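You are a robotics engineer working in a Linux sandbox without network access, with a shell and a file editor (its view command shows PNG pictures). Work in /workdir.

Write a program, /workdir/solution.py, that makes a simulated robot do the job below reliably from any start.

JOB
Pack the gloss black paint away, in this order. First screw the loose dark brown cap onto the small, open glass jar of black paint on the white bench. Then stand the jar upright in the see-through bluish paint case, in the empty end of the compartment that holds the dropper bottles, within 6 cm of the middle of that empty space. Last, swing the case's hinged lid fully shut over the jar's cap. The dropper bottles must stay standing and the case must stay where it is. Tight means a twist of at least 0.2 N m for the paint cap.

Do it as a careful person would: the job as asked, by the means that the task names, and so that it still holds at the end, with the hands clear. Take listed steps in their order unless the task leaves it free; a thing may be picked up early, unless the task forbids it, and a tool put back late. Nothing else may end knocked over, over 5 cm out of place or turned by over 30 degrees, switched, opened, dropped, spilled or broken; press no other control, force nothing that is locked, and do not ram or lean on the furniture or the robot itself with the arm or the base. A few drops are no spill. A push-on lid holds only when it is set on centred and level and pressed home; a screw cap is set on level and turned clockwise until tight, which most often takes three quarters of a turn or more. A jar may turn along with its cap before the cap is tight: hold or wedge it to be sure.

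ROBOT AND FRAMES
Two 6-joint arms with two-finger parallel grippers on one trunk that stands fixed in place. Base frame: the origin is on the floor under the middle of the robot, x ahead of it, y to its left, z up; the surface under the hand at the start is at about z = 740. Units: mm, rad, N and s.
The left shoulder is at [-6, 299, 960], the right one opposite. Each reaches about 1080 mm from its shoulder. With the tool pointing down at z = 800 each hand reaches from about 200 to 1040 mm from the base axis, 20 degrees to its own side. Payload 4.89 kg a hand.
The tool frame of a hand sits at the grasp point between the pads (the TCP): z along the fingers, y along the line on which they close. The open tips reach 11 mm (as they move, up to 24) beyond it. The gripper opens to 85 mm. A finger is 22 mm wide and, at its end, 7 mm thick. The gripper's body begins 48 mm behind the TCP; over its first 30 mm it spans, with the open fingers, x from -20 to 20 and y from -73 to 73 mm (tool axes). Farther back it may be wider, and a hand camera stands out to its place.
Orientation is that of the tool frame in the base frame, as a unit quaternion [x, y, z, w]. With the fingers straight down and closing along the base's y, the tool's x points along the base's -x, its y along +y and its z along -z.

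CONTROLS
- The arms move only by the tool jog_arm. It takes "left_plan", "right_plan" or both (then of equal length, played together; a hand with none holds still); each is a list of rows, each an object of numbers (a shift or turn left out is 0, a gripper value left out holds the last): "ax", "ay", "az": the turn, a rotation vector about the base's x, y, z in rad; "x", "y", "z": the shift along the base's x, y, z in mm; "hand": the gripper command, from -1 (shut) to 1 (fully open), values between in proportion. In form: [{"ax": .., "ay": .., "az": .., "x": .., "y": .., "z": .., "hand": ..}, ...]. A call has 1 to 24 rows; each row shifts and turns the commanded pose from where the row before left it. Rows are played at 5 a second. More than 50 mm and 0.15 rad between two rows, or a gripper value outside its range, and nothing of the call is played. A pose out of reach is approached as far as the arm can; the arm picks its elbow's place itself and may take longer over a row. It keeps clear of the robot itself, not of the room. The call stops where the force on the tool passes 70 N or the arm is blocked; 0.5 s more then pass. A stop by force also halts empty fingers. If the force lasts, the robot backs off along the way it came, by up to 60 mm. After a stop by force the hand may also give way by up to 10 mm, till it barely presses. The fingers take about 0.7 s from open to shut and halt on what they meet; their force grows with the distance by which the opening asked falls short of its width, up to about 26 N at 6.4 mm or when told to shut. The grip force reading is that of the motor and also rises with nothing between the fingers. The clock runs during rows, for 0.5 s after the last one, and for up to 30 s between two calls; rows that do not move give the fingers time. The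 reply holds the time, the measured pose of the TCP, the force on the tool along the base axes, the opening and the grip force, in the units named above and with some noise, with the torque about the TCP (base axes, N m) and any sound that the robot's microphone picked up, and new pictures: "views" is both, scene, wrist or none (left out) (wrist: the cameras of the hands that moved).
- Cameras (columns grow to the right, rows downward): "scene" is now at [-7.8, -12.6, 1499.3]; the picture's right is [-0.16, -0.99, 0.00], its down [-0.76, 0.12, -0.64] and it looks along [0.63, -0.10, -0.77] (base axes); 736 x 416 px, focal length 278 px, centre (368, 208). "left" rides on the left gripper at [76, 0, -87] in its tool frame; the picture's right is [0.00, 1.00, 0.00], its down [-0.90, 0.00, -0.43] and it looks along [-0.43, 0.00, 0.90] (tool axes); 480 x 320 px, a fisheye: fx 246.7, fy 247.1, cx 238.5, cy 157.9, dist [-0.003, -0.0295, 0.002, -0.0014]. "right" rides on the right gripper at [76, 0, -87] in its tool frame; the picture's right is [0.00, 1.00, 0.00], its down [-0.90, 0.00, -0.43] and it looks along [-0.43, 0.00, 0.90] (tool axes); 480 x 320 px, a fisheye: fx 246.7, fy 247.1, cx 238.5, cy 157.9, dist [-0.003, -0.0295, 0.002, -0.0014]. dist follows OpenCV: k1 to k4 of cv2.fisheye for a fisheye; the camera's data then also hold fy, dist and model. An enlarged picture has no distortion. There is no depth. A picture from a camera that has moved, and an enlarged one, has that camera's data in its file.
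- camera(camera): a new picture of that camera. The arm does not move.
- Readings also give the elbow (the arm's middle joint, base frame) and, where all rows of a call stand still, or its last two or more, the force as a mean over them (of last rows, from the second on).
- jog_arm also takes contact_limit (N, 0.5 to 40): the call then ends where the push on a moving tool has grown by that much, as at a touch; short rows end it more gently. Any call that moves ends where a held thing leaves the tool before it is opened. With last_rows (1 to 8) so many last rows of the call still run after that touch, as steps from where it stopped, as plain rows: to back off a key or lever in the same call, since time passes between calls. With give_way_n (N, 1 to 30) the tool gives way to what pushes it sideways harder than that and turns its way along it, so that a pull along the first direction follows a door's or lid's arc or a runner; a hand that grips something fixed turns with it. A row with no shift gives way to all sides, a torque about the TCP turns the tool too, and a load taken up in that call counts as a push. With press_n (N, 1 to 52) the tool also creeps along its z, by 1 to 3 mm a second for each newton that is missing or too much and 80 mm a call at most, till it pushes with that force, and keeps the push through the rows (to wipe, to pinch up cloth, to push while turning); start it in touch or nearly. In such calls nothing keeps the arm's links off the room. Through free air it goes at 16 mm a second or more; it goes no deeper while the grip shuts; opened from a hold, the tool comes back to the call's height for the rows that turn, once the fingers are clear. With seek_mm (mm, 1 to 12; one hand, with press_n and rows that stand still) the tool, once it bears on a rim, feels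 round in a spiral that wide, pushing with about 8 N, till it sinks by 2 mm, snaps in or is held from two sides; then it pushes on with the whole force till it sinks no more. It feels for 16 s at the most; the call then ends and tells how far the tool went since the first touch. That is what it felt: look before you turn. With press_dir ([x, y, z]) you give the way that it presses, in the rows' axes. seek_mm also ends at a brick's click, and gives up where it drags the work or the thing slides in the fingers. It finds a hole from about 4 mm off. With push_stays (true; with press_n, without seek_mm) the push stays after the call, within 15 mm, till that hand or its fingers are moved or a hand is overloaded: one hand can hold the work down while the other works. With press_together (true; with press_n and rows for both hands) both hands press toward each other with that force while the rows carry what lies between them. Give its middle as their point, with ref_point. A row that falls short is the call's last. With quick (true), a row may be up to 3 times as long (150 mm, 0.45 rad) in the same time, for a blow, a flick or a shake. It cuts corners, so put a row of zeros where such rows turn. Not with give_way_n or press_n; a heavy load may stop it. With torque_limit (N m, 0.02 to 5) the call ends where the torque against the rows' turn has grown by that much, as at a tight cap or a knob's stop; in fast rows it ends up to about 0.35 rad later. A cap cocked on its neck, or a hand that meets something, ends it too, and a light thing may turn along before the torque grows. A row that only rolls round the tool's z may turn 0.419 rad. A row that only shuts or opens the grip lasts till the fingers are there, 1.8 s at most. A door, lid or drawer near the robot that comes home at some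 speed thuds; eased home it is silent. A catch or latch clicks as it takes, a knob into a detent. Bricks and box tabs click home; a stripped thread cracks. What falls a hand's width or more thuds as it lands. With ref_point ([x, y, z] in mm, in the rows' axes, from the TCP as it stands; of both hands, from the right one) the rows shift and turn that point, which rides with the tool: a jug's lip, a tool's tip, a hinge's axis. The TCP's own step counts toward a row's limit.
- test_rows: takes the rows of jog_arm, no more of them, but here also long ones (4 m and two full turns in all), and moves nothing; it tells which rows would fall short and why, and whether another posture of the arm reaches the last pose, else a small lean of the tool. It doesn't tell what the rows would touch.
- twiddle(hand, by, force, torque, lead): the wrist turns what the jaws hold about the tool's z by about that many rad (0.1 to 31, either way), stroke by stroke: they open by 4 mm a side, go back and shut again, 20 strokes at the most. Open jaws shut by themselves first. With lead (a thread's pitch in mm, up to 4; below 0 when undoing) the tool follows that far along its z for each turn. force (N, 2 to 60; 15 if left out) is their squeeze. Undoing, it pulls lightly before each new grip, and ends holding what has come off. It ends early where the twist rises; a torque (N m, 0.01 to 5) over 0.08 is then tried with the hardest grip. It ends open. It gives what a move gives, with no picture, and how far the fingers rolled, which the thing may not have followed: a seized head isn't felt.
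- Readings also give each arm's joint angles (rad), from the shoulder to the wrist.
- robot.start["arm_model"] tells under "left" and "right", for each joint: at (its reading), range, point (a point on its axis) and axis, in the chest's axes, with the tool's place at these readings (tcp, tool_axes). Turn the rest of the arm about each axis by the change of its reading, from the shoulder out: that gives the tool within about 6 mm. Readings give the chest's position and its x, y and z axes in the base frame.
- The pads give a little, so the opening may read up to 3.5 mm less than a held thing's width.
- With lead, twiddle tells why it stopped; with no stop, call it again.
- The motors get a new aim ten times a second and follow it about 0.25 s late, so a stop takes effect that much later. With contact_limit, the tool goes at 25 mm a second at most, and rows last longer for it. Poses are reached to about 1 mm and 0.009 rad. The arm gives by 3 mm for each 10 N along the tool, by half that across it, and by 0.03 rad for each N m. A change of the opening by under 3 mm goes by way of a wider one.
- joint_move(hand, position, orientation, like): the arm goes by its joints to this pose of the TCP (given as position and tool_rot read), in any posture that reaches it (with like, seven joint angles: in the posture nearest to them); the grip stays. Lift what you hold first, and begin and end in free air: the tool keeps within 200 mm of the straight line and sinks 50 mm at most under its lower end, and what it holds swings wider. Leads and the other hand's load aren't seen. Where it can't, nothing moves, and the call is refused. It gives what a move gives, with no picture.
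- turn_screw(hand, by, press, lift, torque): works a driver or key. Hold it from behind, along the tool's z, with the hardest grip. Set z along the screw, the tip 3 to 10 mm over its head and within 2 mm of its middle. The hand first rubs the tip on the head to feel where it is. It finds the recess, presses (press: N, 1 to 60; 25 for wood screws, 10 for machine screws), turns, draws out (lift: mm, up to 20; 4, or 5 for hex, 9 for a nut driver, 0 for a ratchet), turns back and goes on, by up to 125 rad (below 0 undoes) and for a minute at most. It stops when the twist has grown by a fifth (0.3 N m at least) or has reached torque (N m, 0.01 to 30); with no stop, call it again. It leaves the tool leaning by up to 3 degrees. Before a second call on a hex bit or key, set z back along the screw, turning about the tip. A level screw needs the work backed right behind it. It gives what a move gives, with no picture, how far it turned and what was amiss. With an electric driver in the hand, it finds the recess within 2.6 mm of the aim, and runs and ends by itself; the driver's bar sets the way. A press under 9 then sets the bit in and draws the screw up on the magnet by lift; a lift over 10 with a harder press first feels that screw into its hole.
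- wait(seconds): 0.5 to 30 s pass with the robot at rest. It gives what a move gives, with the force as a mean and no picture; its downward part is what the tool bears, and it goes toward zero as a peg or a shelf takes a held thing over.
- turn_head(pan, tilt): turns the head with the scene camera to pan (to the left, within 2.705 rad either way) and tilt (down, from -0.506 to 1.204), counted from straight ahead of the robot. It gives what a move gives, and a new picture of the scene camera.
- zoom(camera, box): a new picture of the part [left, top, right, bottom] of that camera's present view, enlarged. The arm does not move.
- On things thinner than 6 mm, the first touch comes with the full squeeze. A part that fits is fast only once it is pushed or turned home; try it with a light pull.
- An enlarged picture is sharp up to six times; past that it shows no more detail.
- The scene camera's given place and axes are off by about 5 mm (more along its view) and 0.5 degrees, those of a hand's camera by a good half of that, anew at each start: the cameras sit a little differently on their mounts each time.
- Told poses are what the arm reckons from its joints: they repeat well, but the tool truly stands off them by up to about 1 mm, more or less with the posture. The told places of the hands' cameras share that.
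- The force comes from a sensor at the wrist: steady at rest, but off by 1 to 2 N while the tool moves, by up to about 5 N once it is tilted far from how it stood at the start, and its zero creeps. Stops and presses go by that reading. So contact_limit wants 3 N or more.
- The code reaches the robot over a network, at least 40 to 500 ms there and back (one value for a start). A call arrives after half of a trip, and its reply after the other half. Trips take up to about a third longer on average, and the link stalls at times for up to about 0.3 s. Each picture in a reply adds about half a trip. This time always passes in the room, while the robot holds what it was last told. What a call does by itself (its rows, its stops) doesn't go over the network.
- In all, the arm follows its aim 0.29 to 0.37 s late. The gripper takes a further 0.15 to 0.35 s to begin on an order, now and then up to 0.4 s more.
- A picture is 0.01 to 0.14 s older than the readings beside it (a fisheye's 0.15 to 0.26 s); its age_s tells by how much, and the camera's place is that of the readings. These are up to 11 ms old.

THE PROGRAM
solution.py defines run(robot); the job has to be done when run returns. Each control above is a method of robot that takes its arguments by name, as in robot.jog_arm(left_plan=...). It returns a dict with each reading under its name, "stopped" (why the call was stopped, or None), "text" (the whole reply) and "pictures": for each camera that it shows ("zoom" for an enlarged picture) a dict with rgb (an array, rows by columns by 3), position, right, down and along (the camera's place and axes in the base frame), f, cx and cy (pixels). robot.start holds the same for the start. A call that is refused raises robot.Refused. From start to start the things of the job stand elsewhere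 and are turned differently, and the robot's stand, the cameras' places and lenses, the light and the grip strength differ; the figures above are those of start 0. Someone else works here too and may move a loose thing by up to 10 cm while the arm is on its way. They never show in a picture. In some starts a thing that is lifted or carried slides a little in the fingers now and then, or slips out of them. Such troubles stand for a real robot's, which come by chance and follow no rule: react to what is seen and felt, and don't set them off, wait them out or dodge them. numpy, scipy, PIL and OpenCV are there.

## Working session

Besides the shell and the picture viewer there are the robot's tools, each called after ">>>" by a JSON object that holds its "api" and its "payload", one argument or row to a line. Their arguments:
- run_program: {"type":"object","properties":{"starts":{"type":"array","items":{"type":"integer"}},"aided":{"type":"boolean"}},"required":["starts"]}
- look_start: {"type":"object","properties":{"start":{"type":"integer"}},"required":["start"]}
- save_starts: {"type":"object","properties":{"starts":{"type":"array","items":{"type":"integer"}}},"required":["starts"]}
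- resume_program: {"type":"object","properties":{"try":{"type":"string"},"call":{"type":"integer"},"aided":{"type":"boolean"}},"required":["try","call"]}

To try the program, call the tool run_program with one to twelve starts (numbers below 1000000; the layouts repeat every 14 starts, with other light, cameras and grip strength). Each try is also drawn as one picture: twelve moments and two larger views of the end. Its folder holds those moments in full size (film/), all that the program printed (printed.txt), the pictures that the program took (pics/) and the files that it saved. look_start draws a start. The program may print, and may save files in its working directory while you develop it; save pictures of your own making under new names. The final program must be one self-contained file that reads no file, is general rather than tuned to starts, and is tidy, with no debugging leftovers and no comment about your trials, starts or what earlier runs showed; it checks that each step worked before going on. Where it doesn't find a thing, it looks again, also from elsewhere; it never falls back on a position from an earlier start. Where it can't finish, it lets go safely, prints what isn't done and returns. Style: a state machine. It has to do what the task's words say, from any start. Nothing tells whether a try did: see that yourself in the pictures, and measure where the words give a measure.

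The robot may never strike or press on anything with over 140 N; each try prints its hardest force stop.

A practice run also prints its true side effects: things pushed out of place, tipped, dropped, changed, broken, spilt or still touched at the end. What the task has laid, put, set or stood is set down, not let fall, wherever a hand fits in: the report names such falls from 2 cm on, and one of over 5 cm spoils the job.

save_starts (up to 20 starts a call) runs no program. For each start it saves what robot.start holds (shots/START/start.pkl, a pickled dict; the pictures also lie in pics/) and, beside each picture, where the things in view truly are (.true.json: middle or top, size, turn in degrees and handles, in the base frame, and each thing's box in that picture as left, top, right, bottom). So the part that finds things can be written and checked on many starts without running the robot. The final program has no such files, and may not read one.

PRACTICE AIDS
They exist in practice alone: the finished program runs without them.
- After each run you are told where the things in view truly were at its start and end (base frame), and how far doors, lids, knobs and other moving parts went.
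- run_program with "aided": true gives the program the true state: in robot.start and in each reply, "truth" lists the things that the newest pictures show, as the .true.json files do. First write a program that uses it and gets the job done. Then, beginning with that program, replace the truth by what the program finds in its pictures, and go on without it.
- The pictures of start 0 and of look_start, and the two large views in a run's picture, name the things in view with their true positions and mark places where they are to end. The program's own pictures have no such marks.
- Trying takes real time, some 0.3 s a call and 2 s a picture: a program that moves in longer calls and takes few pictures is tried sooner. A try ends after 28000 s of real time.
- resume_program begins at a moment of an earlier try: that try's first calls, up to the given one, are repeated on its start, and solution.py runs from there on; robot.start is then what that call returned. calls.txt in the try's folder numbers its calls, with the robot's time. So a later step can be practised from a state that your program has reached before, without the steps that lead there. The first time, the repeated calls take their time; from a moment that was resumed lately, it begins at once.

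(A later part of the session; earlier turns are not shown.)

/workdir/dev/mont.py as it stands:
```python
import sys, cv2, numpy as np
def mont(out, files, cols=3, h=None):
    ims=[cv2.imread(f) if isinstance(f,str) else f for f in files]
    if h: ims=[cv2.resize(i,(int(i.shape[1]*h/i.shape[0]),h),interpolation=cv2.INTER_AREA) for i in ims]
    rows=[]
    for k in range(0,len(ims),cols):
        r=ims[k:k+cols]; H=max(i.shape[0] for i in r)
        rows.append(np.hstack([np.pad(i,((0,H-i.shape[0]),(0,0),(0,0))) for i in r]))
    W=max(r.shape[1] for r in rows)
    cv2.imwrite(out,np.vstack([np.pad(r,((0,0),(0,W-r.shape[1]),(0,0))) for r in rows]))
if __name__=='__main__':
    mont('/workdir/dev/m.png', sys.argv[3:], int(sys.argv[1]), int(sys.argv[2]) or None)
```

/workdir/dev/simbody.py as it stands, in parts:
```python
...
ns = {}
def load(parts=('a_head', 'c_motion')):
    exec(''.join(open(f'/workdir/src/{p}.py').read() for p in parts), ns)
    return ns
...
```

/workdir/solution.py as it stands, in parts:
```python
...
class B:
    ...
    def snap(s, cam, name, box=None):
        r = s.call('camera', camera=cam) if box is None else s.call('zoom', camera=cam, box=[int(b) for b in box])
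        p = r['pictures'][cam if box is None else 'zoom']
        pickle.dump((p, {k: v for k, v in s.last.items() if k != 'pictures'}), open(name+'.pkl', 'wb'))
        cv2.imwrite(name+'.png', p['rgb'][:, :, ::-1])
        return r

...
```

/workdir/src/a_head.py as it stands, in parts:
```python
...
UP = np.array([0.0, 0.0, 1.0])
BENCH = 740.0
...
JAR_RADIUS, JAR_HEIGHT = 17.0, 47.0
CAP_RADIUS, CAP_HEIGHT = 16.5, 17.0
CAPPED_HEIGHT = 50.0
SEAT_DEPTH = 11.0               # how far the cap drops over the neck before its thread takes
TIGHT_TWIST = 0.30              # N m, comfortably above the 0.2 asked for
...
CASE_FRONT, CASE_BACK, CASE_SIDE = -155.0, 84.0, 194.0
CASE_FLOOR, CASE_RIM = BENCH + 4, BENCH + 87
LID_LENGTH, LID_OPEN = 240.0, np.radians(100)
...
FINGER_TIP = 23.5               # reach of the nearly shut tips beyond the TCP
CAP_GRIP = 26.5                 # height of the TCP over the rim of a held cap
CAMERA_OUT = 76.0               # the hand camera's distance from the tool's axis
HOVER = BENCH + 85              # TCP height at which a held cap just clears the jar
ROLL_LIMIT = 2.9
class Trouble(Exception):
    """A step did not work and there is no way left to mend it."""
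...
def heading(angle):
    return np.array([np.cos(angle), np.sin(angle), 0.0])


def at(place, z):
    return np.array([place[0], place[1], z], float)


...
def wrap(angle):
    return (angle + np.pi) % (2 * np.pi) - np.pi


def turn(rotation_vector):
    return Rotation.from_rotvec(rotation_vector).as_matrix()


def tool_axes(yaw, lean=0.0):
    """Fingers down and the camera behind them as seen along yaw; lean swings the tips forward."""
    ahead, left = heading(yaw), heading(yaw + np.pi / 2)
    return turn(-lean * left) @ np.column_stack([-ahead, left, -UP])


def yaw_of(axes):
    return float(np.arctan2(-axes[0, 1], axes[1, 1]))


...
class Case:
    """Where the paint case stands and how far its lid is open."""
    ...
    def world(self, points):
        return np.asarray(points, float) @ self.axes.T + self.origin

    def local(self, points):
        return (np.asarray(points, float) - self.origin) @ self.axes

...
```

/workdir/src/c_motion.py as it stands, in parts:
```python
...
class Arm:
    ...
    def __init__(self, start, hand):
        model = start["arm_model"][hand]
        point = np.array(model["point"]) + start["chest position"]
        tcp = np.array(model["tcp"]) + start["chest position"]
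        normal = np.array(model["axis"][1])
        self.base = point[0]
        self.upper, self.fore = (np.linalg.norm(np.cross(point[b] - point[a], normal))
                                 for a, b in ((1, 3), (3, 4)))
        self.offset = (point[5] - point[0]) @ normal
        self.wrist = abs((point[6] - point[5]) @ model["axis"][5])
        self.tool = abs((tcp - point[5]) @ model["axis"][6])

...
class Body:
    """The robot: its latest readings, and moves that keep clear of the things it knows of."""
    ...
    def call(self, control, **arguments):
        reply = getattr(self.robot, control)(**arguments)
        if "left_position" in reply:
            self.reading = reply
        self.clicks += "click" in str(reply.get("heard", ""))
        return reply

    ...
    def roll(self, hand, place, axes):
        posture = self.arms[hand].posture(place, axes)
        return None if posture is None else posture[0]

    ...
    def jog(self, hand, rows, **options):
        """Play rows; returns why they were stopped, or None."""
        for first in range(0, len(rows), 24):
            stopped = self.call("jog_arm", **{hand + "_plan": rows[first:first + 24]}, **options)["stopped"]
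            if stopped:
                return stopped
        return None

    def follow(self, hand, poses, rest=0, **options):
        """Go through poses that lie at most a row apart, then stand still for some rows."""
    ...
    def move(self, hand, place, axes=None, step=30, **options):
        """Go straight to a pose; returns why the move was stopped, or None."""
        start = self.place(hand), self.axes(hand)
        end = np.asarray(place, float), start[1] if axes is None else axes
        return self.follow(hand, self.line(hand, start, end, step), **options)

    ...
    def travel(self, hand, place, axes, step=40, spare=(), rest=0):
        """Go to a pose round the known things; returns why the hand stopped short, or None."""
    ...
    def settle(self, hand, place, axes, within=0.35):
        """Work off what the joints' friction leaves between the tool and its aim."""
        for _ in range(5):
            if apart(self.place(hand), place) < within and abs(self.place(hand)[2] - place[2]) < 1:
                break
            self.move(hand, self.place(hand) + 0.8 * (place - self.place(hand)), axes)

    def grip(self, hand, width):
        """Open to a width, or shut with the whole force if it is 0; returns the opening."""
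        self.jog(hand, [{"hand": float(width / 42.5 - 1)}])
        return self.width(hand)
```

```bash
cd /workdir/src; cat > b_vision.py <<'EOF'
# ---------------------------------------------------------------- pictures

class Picture:
    """A picture with its camera; shift corrects the camera's told place, in its own axes."""

    def __init__(self, data, shift=(0, 0, 0)):
        self.data = data
        self.rgb = np.asarray(data["rgb"], np.float32)
        self.axes = np.column_stack([data["right"], data["down"], data["along"]])
        self.place = np.asarray(data["position"], float) + self.axes @ np.asarray(shift, float)

    def project(self, points):
        """Pixels (column, row) of points; those behind the camera fall far outside."""
        x, y, z = np.moveaxis((np.asarray(points, float) - self.place) @ self.axes, -1, 0)
        if self.data.get("model") == "fisheye":
            out = np.hypot(x, y) + 1e-9
            angle = np.arctan2(out, z)
            scale = angle * (1 + sum(k * angle ** (2 * n + 2) for n, k in enumerate(self.data["dist"]))) / out
            seen = angle < 1.05
        else:
            scale, seen = 1 / np.maximum(z, 1e-9), z > 1
        pixels = np.stack([self.data["cx"] + self.data["f"] * x * scale,
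                           self.data["cy"] + self.data.get("fy", self.data["f"]) * y * scale], axis=-1)
        return np.where(seen[..., None], pixels, -1000.0)

    def sample(self, points, image=None):
        """Colours (or values of image) at a grid of points; NaN where they are out of view."""
        pixels = np.clip(self.project(points), -1000, 5000).astype(np.float32)
        return cv2.remap(self.rgb if image is None else image, pixels[..., 0], pixels[..., 1],
                         cv2.INTER_LINEAR, borderValue=(np.nan,) * 3)

    def top_view(self, centre, half, step):
        """Points of a level square about centre, and their colours."""
        side = np.arange(-half, half + step / 2, step)
        points = np.stack(np.meshgrid(centre[0] + side, centre[1] + side, [centre[2]]), axis=-1)[:, :, 0]
        return points, self.sample(points)


def ring_kernels(radius):
    """Two kernels that, applied to the column and row gradients, give the mean outward slope on a circle."""
    side = np.arange(-int(radius) - 3, int(radius) + 4)
    x, y = np.meshgrid(side, side)
    out = np.hypot(x, y) + 1e-9
    ring = np.exp(-0.5 * (out - radius) ** 2)
    ring /= ring.sum()
    return (ring * x / out).astype(np.float32), (ring * y / out).astype(np.float32)


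def find_disc(picture, guess, radius, reach):
    """The middle of the best dark disc of this radius on the level of guess, and its score (0 to 1)."""
    step = 0.6
    points, rgb = picture.top_view(guess, reach + radius + 3, step)
    grey = np.log(rgb.mean(axis=-1) + 12)
    slopes = [np.nan_to_num(ndimage.gaussian_filter(grey, 1.0, order=order)) for order in ((0, 1), (1, 0))]
    strength = np.hypot(*slopes) + 0.03
    score = sum(cv2.filter2D(slope / strength, -1, kernel, borderType=cv2.BORDER_CONSTANT)
                for slope, kernel in zip(slopes, ring_kernels(radius / step)))
    best = np.unravel_index(np.argmax(score), score.shape)
    return points[best], float(score[best])


def edge_radii(picture, centre, radius, angles, sign, span):
    """At each angle, the radius of the sharpest step (sign 1: brighter outside) on the level of centre."""
    radii = radius + np.arange(-span - 0.6, span + 0.65, 0.05)
    rays = np.column_stack([np.cos(angles), np.sin(angles), np.zeros(len(angles))])
    grey = picture.sample(centre + radii[None, :, None] * rays[:, None]).mean(axis=-1)
    slope = sign * ndimage.gaussian_filter(grey, (0.6, 3), order=(0, 1), mode="nearest")[:, 12:-12]
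    best = np.argmax(np.nan_to_num(slope), axis=1)
    found = ~np.isnan(slope).any(axis=1) & (best > 0) & (best < slope.shape[1] - 1)
    return np.where(found, radii[12:-12][best], np.nan)


def fit_circle(picture, centre, radius, sign, span):
    """Refine a level circle; returns its middle, its radius and the share of it that was seen."""
    angles = np.linspace(0, 2 * np.pi, 120, endpoint=False)
    terms = np.column_stack([np.cos(angles), np.sin(angles), np.ones(len(angles))])
    centre, good = np.array(centre, float), np.zeros(len(angles), bool)
    for width in (span, 0.6, 0.5):
        radii = edge_radii(picture, centre, radius, angles, sign, width)
        seen = ~np.isnan(radii)
        if seen.sum() < 30:
            return centre, radius, 0.0
        fit = optimize.least_squares(lambda q: terms[seen] @ q - radii[seen], [0, 0, np.median(radii[seen])],
                                     loss="cauchy", f_scale=0.12).x
        good = np.abs(terms @ fit - np.nan_to_num(radii)) < 0.25
        centre[:2] += fit[:2]
        radius = fit[2]
    return centre, radius, float(good.mean())


def see_cap(picture, guess):
    """The cap's middle from straight above, or None."""
    centre, score = find_disc(picture, at(guess, BENCH + CAP_HEIGHT - 1), CAP_RADIUS, 25)
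    centre, radius, share = fit_circle(picture, centre, CAP_RADIUS, 1, 1.5)
    print("  cap", centre.round(2), round(score, 2), round(radius, 2), round(share, 2))
    return centre if score > 0.4 and share > 0.5 else None


def see_jar(picture, guess):
    """The middle of the open jar's mouth from straight above, or None."""
    outline, score = find_disc(picture, at(guess, BENCH + JAR_HEIGHT), 13.8, 25)
    centre, radius, share = fit_circle(picture, outline, 11.4, -1, 1.2)
    print("  jar", outline.round(2), centre.round(2), round(score, 2), round(radius, 2), round(share, 2))
    return centre if score > 0.3 and share > 0.3 else None


EOF
cat > d_job.py <<'EOF'
# ---------------------------------------------------------------- the job

class Job:
    """The state machine: each state does one step, checks it and returns the next state."""

    def __init__(self, robot):
        self.body = Body(robot)
        self.shift = np.zeros(3)        # correction of the left camera's told place
        self.jar = self.cap = self.spot = None

    def run(self):
        state, visits = self.find_case, {}
        try:
            while state:
                visits[state] = visits.get(state, 0) + 1
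                if visits[state] > 3:
                    raise Trouble(f"{state.__name__} keeps failing")
                print(state.__name__, self.body.reading["time"])
                state = state()
        except Trouble as trouble:
            print("Not done:", trouble)

    # ---- helpers

    def go(self, hand, place, axes, **options):
        stopped = self.body.travel(hand, place, axes, **options)
        if stopped:
            raise Trouble(f"the {hand} hand did not get there: {stopped}")

    def picture(self, camera):
        data = self.body.call("camera", camera=camera)["pictures"][camera]
        return Picture(data, self.shift if camera == "left" else (0, 0, 0))

    def close_up(self, camera, point, size):
        """An enlarged picture that shows size mm to each side of point."""
        whole = self.picture(camera)
        middle = whole.project(point)
        half = whole.data["f"] * size / np.linalg.norm(point - whole.place)
        limit = np.array(whole.rgb.shape[1::-1])
        low = np.clip(middle - half, 0, limit - 2 * half)
        box = [int(edge) for edge in np.r_[low, low + 2 * half]]
        data = self.body.call("zoom", camera=camera, box=box)["pictures"]["zoom"]
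        return Picture(data, self.shift if camera == "left" else (0, 0, 0))

    def best_yaw(self, pose_at, wanted, width=None, spare=(), skip=lambda yaw: False):
        """The yaw near wanted whose pose leaves the left arm room; None if none does."""
        best = (-np.inf, None)
        for yaw in wanted + np.radians(np.arange(-180, 180, 10)):
            pose = pose_at(yaw)
            room = self.body.room("left", *pose, width, spare)
            if room > 2 and not skip(yaw) and abs(self.body.roll("left", *pose)) < ROLL_LIMIT:
                rear = max(0, self.body.case.local(pose[0])[0] - 40)
                best = max(best, (min(room, 20) - 6 * abs(yaw - wanted) - 0.15 * rear, yaw))
        return best[1]

    def look_down(self, place, wanted, skip=lambda yaw: False):
        """Bring the left camera straight over place and return its enlarged picture."""
        def pose_at(yaw):
            return at(place + CAMERA_OUT * heading(yaw), HOVER), tool_axes(yaw)
        yaw = self.best_yaw(pose_at, wanted, spare=("cap", "jar"), skip=skip)
        if yaw is None:
            raise Trouble("no place to look from")
        self.go("left", *pose_at(yaw), rest=2, spare=("cap", "jar"))
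        return self.close_up("left", place, 30)

    def stroke(self):
        """The longest clockwise stroke (first yaw, angle) that the left hand has room for on the jar."""
        place, step = at(self.jar, BENCH + CAPPED_HEIGHT - CAP_HEIGHT + CAP_GRIP), np.radians(10)
        yaws = self.body.case.yaw + np.arange(18, -19, -1) * step
        free = [self.body.room("left", place, tool_axes(yaw), 50, ("jar", "cap")) > 5
                and abs(self.body.roll("left", place, tool_axes(yaw))) < ROLL_LIMIT for yaw in yaws]
        best = (0, 0, None)
        for first in range(len(yaws)):
            count = 0
            while count < 19 and first + count < len(yaws) and free[first + count]:
                count += 1
            best = max(best, (count, -abs(first + count / 2 - 18.5), yaws[first]), key=lambda b: b[:2])
        return best[2], (best[0] - 1) * step

    # ---- states

    def measure_jar(self):
        """Look into the jar from two sides, which also tells how the camera truly sits."""
        body = self.body
        self.shift = np.zeros(3)
        guess = at(self.jar, BENCH + JAR_HEIGHT)
        first = self.look_down(guess, body.case.yaw)
        seen = see_jar(first, guess)
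        if seen is None:
            return self.survey
        yaw = yaw_of(body.axes("left"))
        second = self.look_down(guess, body.case.yaw + np.pi / 2, skip=lambda other: abs(wrap(other - yaw)) < 1.3)
        again = see_jar(second, guess)
        if again is None:
            return self.survey
        level = np.linalg.svd(first.axes[2:])[2][1:].T
        self.shift = level @ np.linalg.solve(((first.axes - second.axes) @ level)[:2], (again - seen)[:2])
        self.jar = seen + first.axes @ self.shift
        print("  shift", self.shift.round(2), "jar", self.jar.round(2))
        body.loose["jar"] = (*self.jar[:2], BENCH + JAR_HEIGHT, JAR_RADIUS)
        return self.take_cap

    def take_cap(self):
        body = self.body
        wanted = self.stroke()[0]
        guess = at(self.cap, BENCH + CAP_HEIGHT)
        self.cap = see_cap(self.look_down(guess, wanted), guess)
        if self.cap is None:
            return self.survey
        place = at(self.cap, BENCH + CAP_GRIP)
        yaw = self.best_yaw(lambda yaw: (place, tool_axes(yaw)), wanted, 56, ("cap", "bench"))
        axes = tool_axes(yaw)
        body.grip("left", 56)
        self.go("left", at(place, place[2] + 25), axes, spare=("cap",), rest=1)
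        self.close_up("left", self.cap, 30)
        if body.move("left", place, axes, step=5, contact_limit=5):
            return self.survey
        body.settle("left", place, axes)
        print("  at", body.place("left"), "width", body.grip("left", 0))
        if not 29 < body.width("left") < 35:
            body.grip("left", 56)
            return self.survey
        self.held = axes.T @ (at(self.cap, BENCH) - body.place("left"))
        self.held[1] = 0
        self.close_up("left", self.cap - 8 * UP, 30)
        body.loose.pop("cap", None)
        body.load["left"] = CAP_GRIP
        body.move("left", at(place, HOVER), step=15, rest=1)
        self.close_up("left", body.place("left") - 18 * UP, 30)
        return self.set_cap

    def set_cap(self):
        body = self.body
        yaw = self.stroke()[0]
        guess = at(self.jar, BENCH + JAR_HEIGHT)
        seen = see_jar(self.look_down(guess, yaw), guess)
        print("  width", body.width("left"))
        if seen is None:
            raise Trouble("jar gone")
        self.jar = seen
        axes = tool_axes(yaw)
        on_rim = at(self.jar, BENCH + JAR_HEIGHT) - axes @ self.held
        self.go("left", at(on_rim, HOVER), axes, spare=("jar",), rest=1)
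        self.close_up("left", body.place("left") - 35 * UP, 42)
        body.move("left", on_rim + 4 * UP, axes, step=4)
        body.settle("left", on_rim + 3 * UP, axes)
        print("  aim", on_rim.round(2), body.place("left"))
        body.move("left", body.place("left") - (SEAT_DEPTH + 7) * UP, step=2, contact_limit=4)
        print("  touch", body.place("left"), body.width("left"))
        if body.place("left")[2] > on_rim[2] - SEAT_DEPTH / 2:
            print("  seek", body.jog("left", [{"x": 0.0}] * 2, press_n=8, seek_mm=4), body.place("left"))
        if abs(body.place("left")[2] - on_rim[2] + SEAT_DEPTH) > 2.5:
            raise Trouble("cap not seated")
        return self.screw_cap

    def screw_cap(self):
        body = self.body
        self.jar = at(body.place("left"), BENCH)
        first, angle = self.stroke()
        turned = 0
        while True:
            rows = int(np.ceil(angle / 0.2))
            stopped = body.jog("left", [{"az": -angle / rows}] * rows, press_n=12, torque_limit=0.25)
            turned += angle
            print("  stroke", angle, stopped, body.place("left"), body.reading["left_ft_torque"], body.reading["left_contact_force"])
            place = body.place("left")
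            body.jog("left", [{"z": 0.3 * body.reading["left_contact_force"][2]}])
            if turned > 6:
                break
            body.grip("left", 50)
            rows = int(np.ceil(angle / 0.4))
            body.jog("left", [{"az": angle / rows}] * rows)
            body.settle("left", place, tool_axes(first), within=0.6)
            body.grip("left", 0)
        self.close_up("left", body.place("left") - 35 * UP, 42)
        body.loose.pop("jar", None)
        return self.tighten

    def tighten(self):
        body, case = self.body, self.body.case
        hang = CAPPED_HEIGHT - CAP_HEIGHT + CAP_GRIP
        yaw = case.yaw + np.radians(60)
        hold = tool_axes(yaw, np.radians(60))
        grasp = at(self.spot, CASE_RIM + 58)
        back = grasp - 8 * hold[:, 2] - 70 * heading(yaw)
        body.grip("right", 60)
        self.go("right", back, hold)
        body.load["left"] = hang
        axes = tool_axes(yaw + np.pi + 0.25)
        body.move("left", body.place("left") + 12 * UP, step=6)
        stage = case.world([case.local(self.spot)[0], CASE_SIDE + 85, BENCH + hang + 12])
        self.go("left", stage, axes, step=25, rest=1)
        self.close_up("left", body.place("left") - 35 * UP, 42)
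        top = grasp + (hang - 11) * UP
        body.move("left", at(stage, top[2]), axes, step=25)
        body.move("left", top, axes, step=25, rest=1)
        self.close_up("right", grasp + 15 * UP, 45)
        self.close_up("left", body.place("left") - 35 * UP, 42)
        goal = body.place("left") - (hang - 11) * UP - 8 * hold[:, 2]
        print("  in", body.move("right", goal, hold, step=15), goal.round(1), body.place("right"), body.place("left"))
        body.settle("right", goal, hold, within=0.6)
        self.close_up("right", grasp + 15 * UP, 45)
        zero = body.call("wait", seconds=0.5)
        print("  hold", body.grip("right", 0))
        def show(r):
            print("   ", *[np.round(np.array(r[k]) - zero[k], 2) for k in ("left_contact_force", "left_ft_torque", "right_contact_force", "right_ft_torque")], round(yaw_of(body.axes("left")), 3), body.place("left"), r["left_width"], r["right_width"], r["stopped"])
        show(body.call("wait", seconds=0.5))
        body.jog("left", [{"az": -0.03}] * 22, torque_limit=TIGHT_TWIST)
        show(body.reading)
        show(body.call("wait", seconds=0.5))
        self.close_up("right", grasp + 15 * UP, 45)
        body.grip("right", 60)
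        body.move("right", back, hold, step=25)
        return self.stand_jar

    def stand_jar(self):
        body, case = self.body, self.body.case
        axes = tool_axes(case.yaw - np.pi / 2)
        place = at(self.spot, CASE_FLOOR + body.load["left"])
        body.move("left", at(place, body.place("left")[2]), axes)
        body.move("left", place + 20 * UP, axes, step=20)
        print("  down", body.move("left", place - 6 * UP, axes, step=3, contact_limit=4), body.place("left"))
        body.grip("left", 50)
        body.load["left"] = 0
        body.move("left", at(place, CASE_RIM + 40), step=15, rest=1)
        self.close_up("left", at(place, CASE_FLOOR + 30), 45)
        self.go("left", at(place + CAMERA_OUT * heading(case.yaw - np.pi / 2), CASE_RIM + 40), axes, rest=2)
        self.close_up("left", at(place, CASE_FLOOR + CAPPED_HEIGHT), 30)
        return self.shut_lid

    def shut_lid(self):
        body, case = self.body, self.body.case
        self.go("left", case.world([-60, 380, BENCH + 300]), tool_axes(case.yaw))
        gap, bite, v = 56, 24, -70
        def pose(angle):
            lean = np.clip(np.pi / 2 - angle, -0.1, 0.6)
            axes = turn(-lean * case.v) @ tool_axes(case.yaw + np.pi / 2)
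            edge = case.world([CASE_BACK - LID_LENGTH * np.cos(angle), v, CASE_RIM + LID_LENGTH * np.sin(angle)])
            return edge - (gap / 2 - 6) * axes[:, 1] + (bite - 20) * axes[:, 2], axes
        body.grip("right", gap)
        place, axes = pose(LID_OPEN - 0.09)
        self.go("right", place - 70 * axes[:, 2], axes, rest=1)
        self.close_up("right", place, 70)
        print("  on", body.move("right", place, axes, step=5, contact_limit=5))
        for a, b in ((94, 70), (70, 45), (45, 25), (25, 10)):
            print("  swing", body.follow("right", [pose(angle) for angle in np.radians(np.linspace(a, b, 7)[1:])]), body.reading["right_contact_force"], body.reading.get("heard"))
            self.close_up("right", body.place("right"), 60)
        body.move("right", body.place("right") - 40 * case.u, step=4)
        print("  out", body.reading.get("heard"))
        self.close_up("right", body.place("right"), 60)
        case.lid = 0.0
        axes = tool_axes(case.yaw + np.pi / 2)
        body.move("right", body.place("right") + 40 * UP)
        body.grip("right", 2)
        place = case.world([CASE_FRONT + 15, 0, CASE_RIM + FINGER_TIP])
        self.go("right", place + 30 * UP, axes)
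        print("  press", body.move("right", place - 8 * UP, axes, step=2, contact_limit=12), body.place("right"), body.reading.get("heard"))
        body.move("right", place + 150 * UP)
        self.picture("right")
        return None


def run(robot):
    Job(robot).run()
EOF
cat > ../dev/tail_truth.py <<'EOF'


# ======== dev only
def _truth(self, name, key='centre'):
    return self.body.seen.get((name, key))

def _find_case(self):
    body = self.body
    lid = _truth(self, 'paint case lid')
    yaw = np.arctan2(-lid['axis'][0], lid['axis'][1])
    o = np.array(lid['pivot']) - 84 * heading(yaw)
    body.case = case = Case(o[0], o[1], yaw)
    self.spot = case.world([-15, 134, 0])
    self.go('right', np.array([330, -330, 1200.]), tool_axes(0))
    self.picture('scene')
    self.go('left', case.world([20, 60, 1130]), tool_axes(case.yaw), rest=1)
    self.picture('left')
    return self.survey

def _survey(self):
    body, case = self.body, self.body.case
    self.go('left', case.world([-20, 400, 1020]), tool_axes(case.yaw), rest=1)
    self.picture('left')
    rng = np.random.default_rng(int(body.reading['time'] * 10))
    self.cap = np.array(_truth(self, 'paint cap')['centre']) + rng.normal(0, 2, 3)
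    self.jar = np.array(_truth(self, 'paint jar')['centre']) + rng.normal(0, 2, 3)
    self.close_up('left', self.cap, 45); self.close_up('left', self.jar, 45)
    body.loose['jar'] = (*self.jar[:2], BENCH + JAR_HEIGHT, JAR_RADIUS)
    body.loose['cap'] = (*self.cap[:2], BENCH + CAP_HEIGHT, CAP_RADIUS)
    return self.measure_jar
_find_case.__name__ = 'find_case'; _survey.__name__ = 'survey'
Job.find_case = _find_case; Job.survey = _survey
EOF
cat > ../dev/tail_log.py <<'EOF'


# ======== dev log
import pickle as _pickle, sys as _sys
_call, _init = Body.call, Body.__init__
def _note(self, reply):
    for t in reply.get('truth', []):
        self.seen[(t['name'], 'centre' if 'centre' in t else 'top')] = t
def _new_init(self, robot):
    _init(self, robot); self.seen = {}; self.count = 0; _note(self, robot.start)
def _new_call(self, control, **arguments):
    reply = _call(self, control, **arguments)
    self.count += 1; _note(self, reply)
    frame, chain = _sys._getframe(1), []
    while frame:
        if isinstance(frame.f_locals.get('self'), Job): chain.append(frame.f_code.co_name)
        frame = frame.f_back
    rec = {k: v for k, v in reply.items() if k not in ('pictures',)}
    rec.update(n=self.count, control=control, arguments=arguments, chain=chain[::-1], reading={k: v for k, v in self.reading.items() if k not in ('pictures', 'truth', 'text', 'arm_model')})
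    if reply.get('pictures'):
        rec['pictures'] = {c: dict(p, rgb=cv2.imencode('.png', p['rgb'])[1]) for c, p in reply['pictures'].items()}
    with open('log.pkl', 'ab') as f: _pickle.dump(rec, f)
    return reply
Body.call, Body.__init__ = _new_call, _new_init
EOF
cat > ../dev/build.sh <<'EOF'
#!/bin/bash
cd /workdir; cat src/a_head.py src/b_vision.py src/c_motion.py src/d_job.py > solution.py
for t in "$@"; do cat dev/tail_$t.py >> solution.py; done
python3 -m py_compile solution.py
EOF
cat > ../dev/logs.py <<'EOF'
import pickle, cv2, numpy as np, glob
def read(run):
    d = run if '/' in run else glob.glob(f'/workdir/runs/{run}*')[0]
    out = []
    with open(d + '/log.pkl', 'rb') as f:
        while True:
            try: r = pickle.load(f)
            except EOFError: break
            out.append(r)
    return out
def pic(r):
    p = dict(next(iter(r['pictures'].values()))); p['rgb'] = cv2.imdecode(p['rgb'], 1); return p
def thing(r, name):
    for t in r.get('truth', []):
        if t['name'] == name and 'centre' in t: return t
def ns():
    n = {}
    exec(''.join(open(f'/workdir/src/{p}.py').read() for p in ('a_head', 'b_vision', 'c_motion', 'd_job')), n)
    return n
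def label(im, text):
    im = np.ascontiguousarray(im[:, :, ::-1]).astype(np.uint8)
    cv2.putText(im, text, (4, 18), 0, 0.6, (0, 255, 255), 2); return im
EOF
chmod +x ../dev/build.sh; ../dev/build.sh truth log
```

```text
(no output)
```

>>> {"api": "run_program", "payload": {
  "starts": [11],
  "aided": true
}}

```text
start 11: the program ran to its end; ended at 141 s after 111 calls; force stops 0; side effects: none; picture: runs/010_start11/film.png
truly, at the start (base frame, mm): paint jar middle [737.0, 180.0, 763.0], turned -17.0 degrees; paint case top [560.0, -156.0, 744.0], turned 135.0 degrees; paint case lid middle [634.0, -231.0, 948.0], turned to 100.0 degrees (shut 0.0, open 100.0)
truly, at the end (base frame, mm): paint jar middle [644.0, -50.0, 767.0], turned -117.0 degrees; paint case top [560.0, -156.0, 744.0], turned 135.0 degrees; paint case lid middle [531.0, -128.0, 826.0], turned to -0.0 degrees (shut 0.0, open 100.0); dropper bottle middle [501.0, -118.0, 784.0], turned 135.0 degrees; dropper bottle middle [539.0, -80.0, 784.0], turned 135.0 degrees; dropper bottle middle [482.0, -137.0, 784.0], turned 135.0 degrees; paint case middle [534.0, -131.0, 784.0], turned 135.0 degrees; dropper bottle middle [558.0, -61.0, 784.0], turned 135.0 degrees; dropper bottle middle [520.0, -137.0, 784.0], turned 135.0 degrees; dropper bottle middle [463.0, -156.0, 784.0], turned 135.0 degrees; dropper bottle middle [558.0, -99.0, 784.0], turned 135.0 degrees; dropper bottle middle [501.0, -156.0, 784.0], turned 135.0 degrees; dropper bottle middle [577.0, -80.0, 784.0], turned 135.0 degrees; dropper bottle middle [482.0, -175.0, 784.0], turned 135.0 degrees; dropper bottle middle [558.0, -137.0, 784.0], turned 135.0 degrees; dropper bottle middle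 [539.0, -156.0, 784.0], turned 135.0 degrees
truly, parts that move: paint case lid turns from 0 (shut) to 100 (open) degrees: 100 at the start, -0 to 100 on the way, -0 at the end; airbrush trigger slides from 0 (shut) to 4 (open) mm: -0 at the start, -0 to -0 on the way, -0 at the end
find_case 0.0
survey 5.9
measure_jar 9.1
  jar [739.18 173.6  787.  ] [738.04 174.89 787.  ] 0.62 11.3 0.9
  jar [740.38 182.   787.  ] [741.03 181.44 787.  ] 0.61 11.28 0.88
  shift [ 2.11 -4.17 -1.99] jar [736.27 179.66 787.  ]
take_cap 16.7
  cap [890.35 183.88 756.  ] 0.77 15.62 1.0
  at [890.7 183.9 766.6] width 32.8
set_cap 29.7
  jar [735.27 179.86 787.  ] [736.12 179.49 787.  ] 0.63 11.29 0.86
  width 32.8
  aim [736.36 179.72 813.6 ] [736.3 179.5 816.4]
  touch [736.3 179.4 802.8] 32.8
screw_cap 39.6
  stroke 3.141592653589793 None [736.9 179.3 800.4] [0.01, -0.01, 0.07] [0.0, 0.0, 10.5]
  stroke 3.141592653589793 None [737.6 178.6 799.1] [0.02, 0.11, 0.07] [-0.4, 0.3, 12.8]
tighten 57.0
  in None [636.6 -51.5 889.1] [637.2 -51.3 889.7] [643.5 -49.5 933.7]
  hold 33.2
    [ 0.1 -0.3  0.1] [-0.04 -0.06 -0.02] [ 0.   0.4 -0.3] [ 0.01 -0.03  0.  ] -2.636 [643.5 -49.6 933.7] 32.8 33.2 None
    [-0.1  0.9 -0.2] [-0.09  0.01 -0.01] [-0.2 -0.3 -0.3] [ 0.02 -0.05  0.01] -2.913 [643.4 -49.9 933.3] 32.8 33.2 stopped in row 11 (left hand): the torque grew by the amount asked; the commanded pose is now the measured one
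    [ 0.   0.2 -0.2] [-0.03  0.02 -0.21] [0.  0.  0.3] [-0.02  0.03  0.2 ] -2.905 [643.4 -49.8 933.1] 32.8 33.2 None
stand_jar 88.9
  down stopped in row 10 (left hand): the force on the tool changed by as much as was asked; the commanded pose now lies on the row's line, as far along as the tool got [643.5 -50.6 803.1]
shut_lid 101.6
  on None
  swing None [0.9, 1.7, 1.2] None
  swing None [0.3, 2.4, 0.9] None
  swing None [0.6, 2.2, 0.1] None
  swing None [0.5, 2.0, 0.8] None
  out click
  press stopped in row 17 (right hand): the force on the tool changed by as much as was asked; the commanded pose now lies on the row's line, as far along as the tool got [460.8 -56.3 855.1] None
```

```bash
cd /workdir; cat > dev/show.py <<'EOF'
import sys; sys.path.insert(0, '/workdir/dev')
from logs import *
from mont import mont
run = sys.argv[1]; pat = sys.argv[2].split(',') if len(sys.argv) > 2 else ['']; kind = sys.argv[3] if len(sys.argv) > 3 else 'zoom'
ims = [label(pic(r)['rgb'], f"{r['n']} {r['chain'][1] if len(r['chain'])>1 else ''}") for r in read(run) if r.get('pictures') and kind in (r['control'], 'all') and any(p in ' '.join(r['chain']) for p in pat)]
mont('/workdir/dev/m.png', ims, 5, 320)
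EOF
python3 dev/show.py 010 '' zoom; python3 - <<'EOF'
import sys; sys.path.insert(0, '/workdir/dev')
from logs import *
for r in read('010'):
    if 'tighten' in r['chain'] or 'stand_jar' in r['chain']:
        j, c = thing(r, 'paint jar'), thing(r, 'paint cap')
        if r['control'] == 'zoom': print(r['n'], j and (j['centre'], j['yaw'], j['tilt']), c and (c['centre'], c['yaw']))
        if r['stopped'] and 'torque' in r['stopped']: print(r['text'])
EOF
```

```text
55 ([747.0, 53.0, 776.0], -148.0, 0) ([746.0, 53.0, 794.0], -151.0)
59 ([644.0, -49.0, 898.0], -148.0, 0) ([644.0, -49.0, 916.0], -152.0)
61 ([644.0, -49.0, 898.0], -148.0, 0) ([644.0, -49.0, 916.0], -152.0)
65 ([644.0, -49.0, 898.0], -148.0, 0) ([644.0, -49.0, 916.0], -152.0)
time: 84.0
left_position: [643.4, -49.9, 933.3]
left_tool_rot: [0.993, 0.114, -0.001, 0.002]
left_contact_force: [-0.2, 0.8, -0.3]
left_ft_torque: [-0.07, -0.01, 0.01]
left_width: 32.8
left_grip_force: 25.0
left_joint angles: [0.497, 0.667, 0.0, 1.213, 1.881, 1.567, -2.416]
left_elbow: [288.1, 289.1, 1294.1]
right_position: [637.0, -51.4, 889.4]
right_tool_rot: [-0.109, 0.859, 0.064, 0.497]
right_contact_force: [-1.1, -1.5, 0.5]
right_ft_torque: [0.01, 0.0, 0.07]
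right_width: 33.2
right_grip_force: 24.9
right_joint angles: [0.424, 0.695, 0.0, 2.059, 3.796, 1.719, 0.087]
right_elbow: [305.0, -302.1, 1286.8]
left joints allow a turn about the tool's z of: [0.524, -5.411]
chest position: [0.0, -0.1, 960.2]
chest axes: [[1.0, 0.0, 0.0], [0.0, 1.0, 0.0], [0.0, 0.0, 1.0]]
head pan, tilt: [-0.136, 0.92]
stopped in row 11 (left hand): the torque grew by the amount asked; the commanded pose is now the measured one
72 ([644.0, -50.0, 897.0], -148.0, 1) ([644.0, -50.0, 916.0], -167.0)
81 ([644.0, -50.0, 767.0], -117.0, 0) ([644.0, -50.0, 786.0], -135.0)
84 ([644.0, -50.0, 767.0], -117.0, 0) ([644.0, -50.0, 786.0], -135.0)
```

View /workdir/dev/m.png

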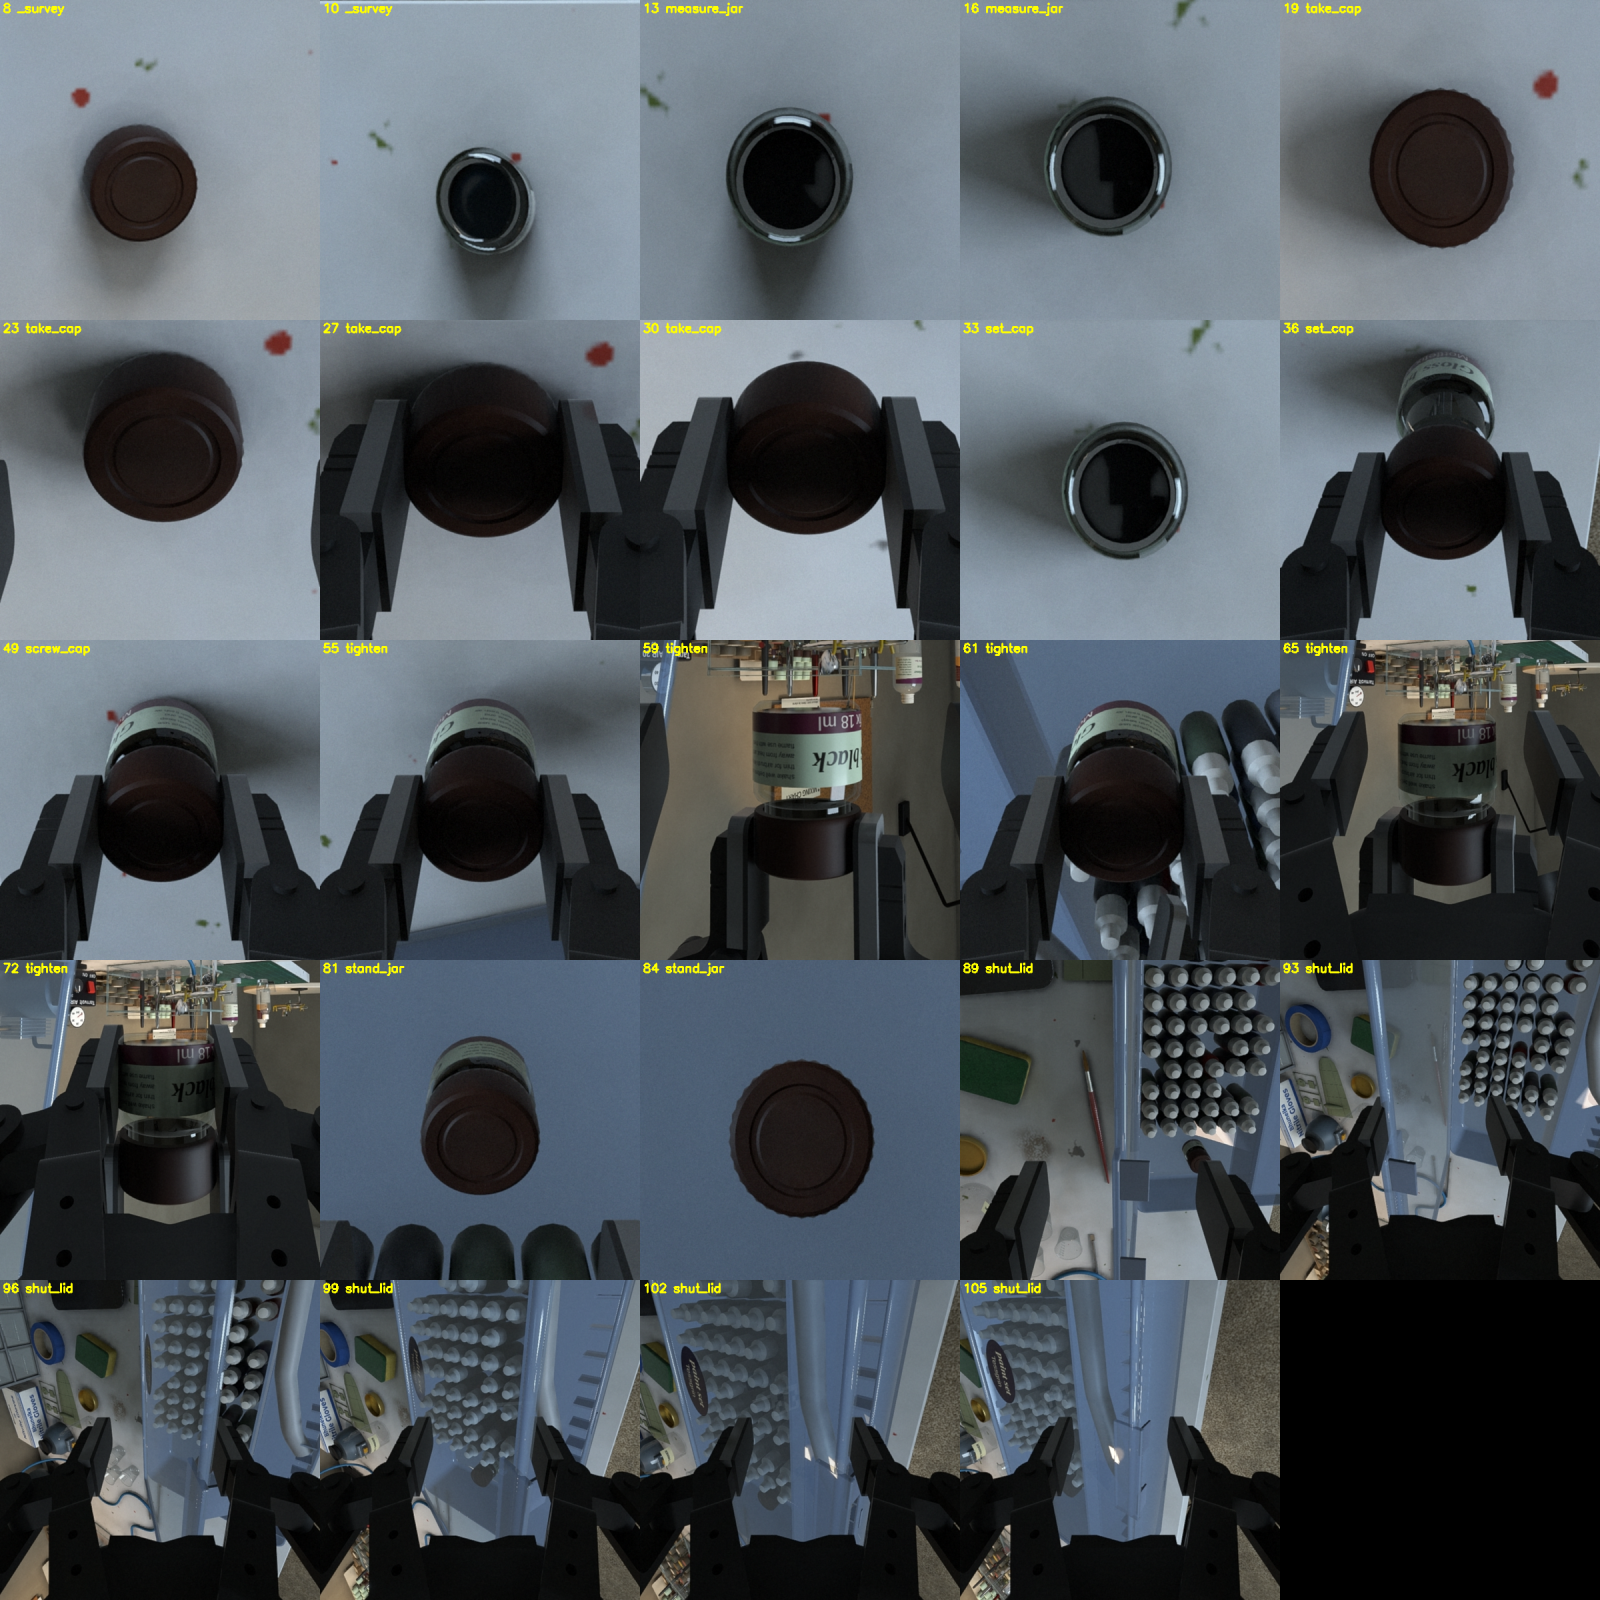

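```bash
cd /workdir; python3 - <<'EOF'
s = open('src/d_job.py').read()
old = s[s.index('        body.jog("left", [{"az": -0.03}] * 22'):s.index('        self.close_up("right", grasp + 15 * UP, 45)\n        body.grip("right", 60)')]
new = '''        twist = turned = 0
        while twist < TIGHT_TWIST and turned < 0.7:
            step = float(np.clip((TIGHT_TWIST - twist) / 2.0, 0.02, 0.08))
            body.jog("left", [{"az": -step / 2}] * 2 + [{"x": 0.0}] * 3)
            turned += step
            twist = body.reading["left_ft_torque"][2] - zero["left_ft_torque"][2]
            show(body.reading)
'''
s = s.replace(old, new)
open('src/d_job.py', 'w').write(s)
EOF
cat >> dev/tail_log.py <<'EOF'
import builtins as _b
def print(*a):
    with open('dbg.txt', 'a') as f: _b.print(*a, file=f)
    if str(a[0]).startswith(('Not', 'Done', '!')): _b.print(*a)
EOF
dev/build.sh truth log
```

```text
(no output)
```

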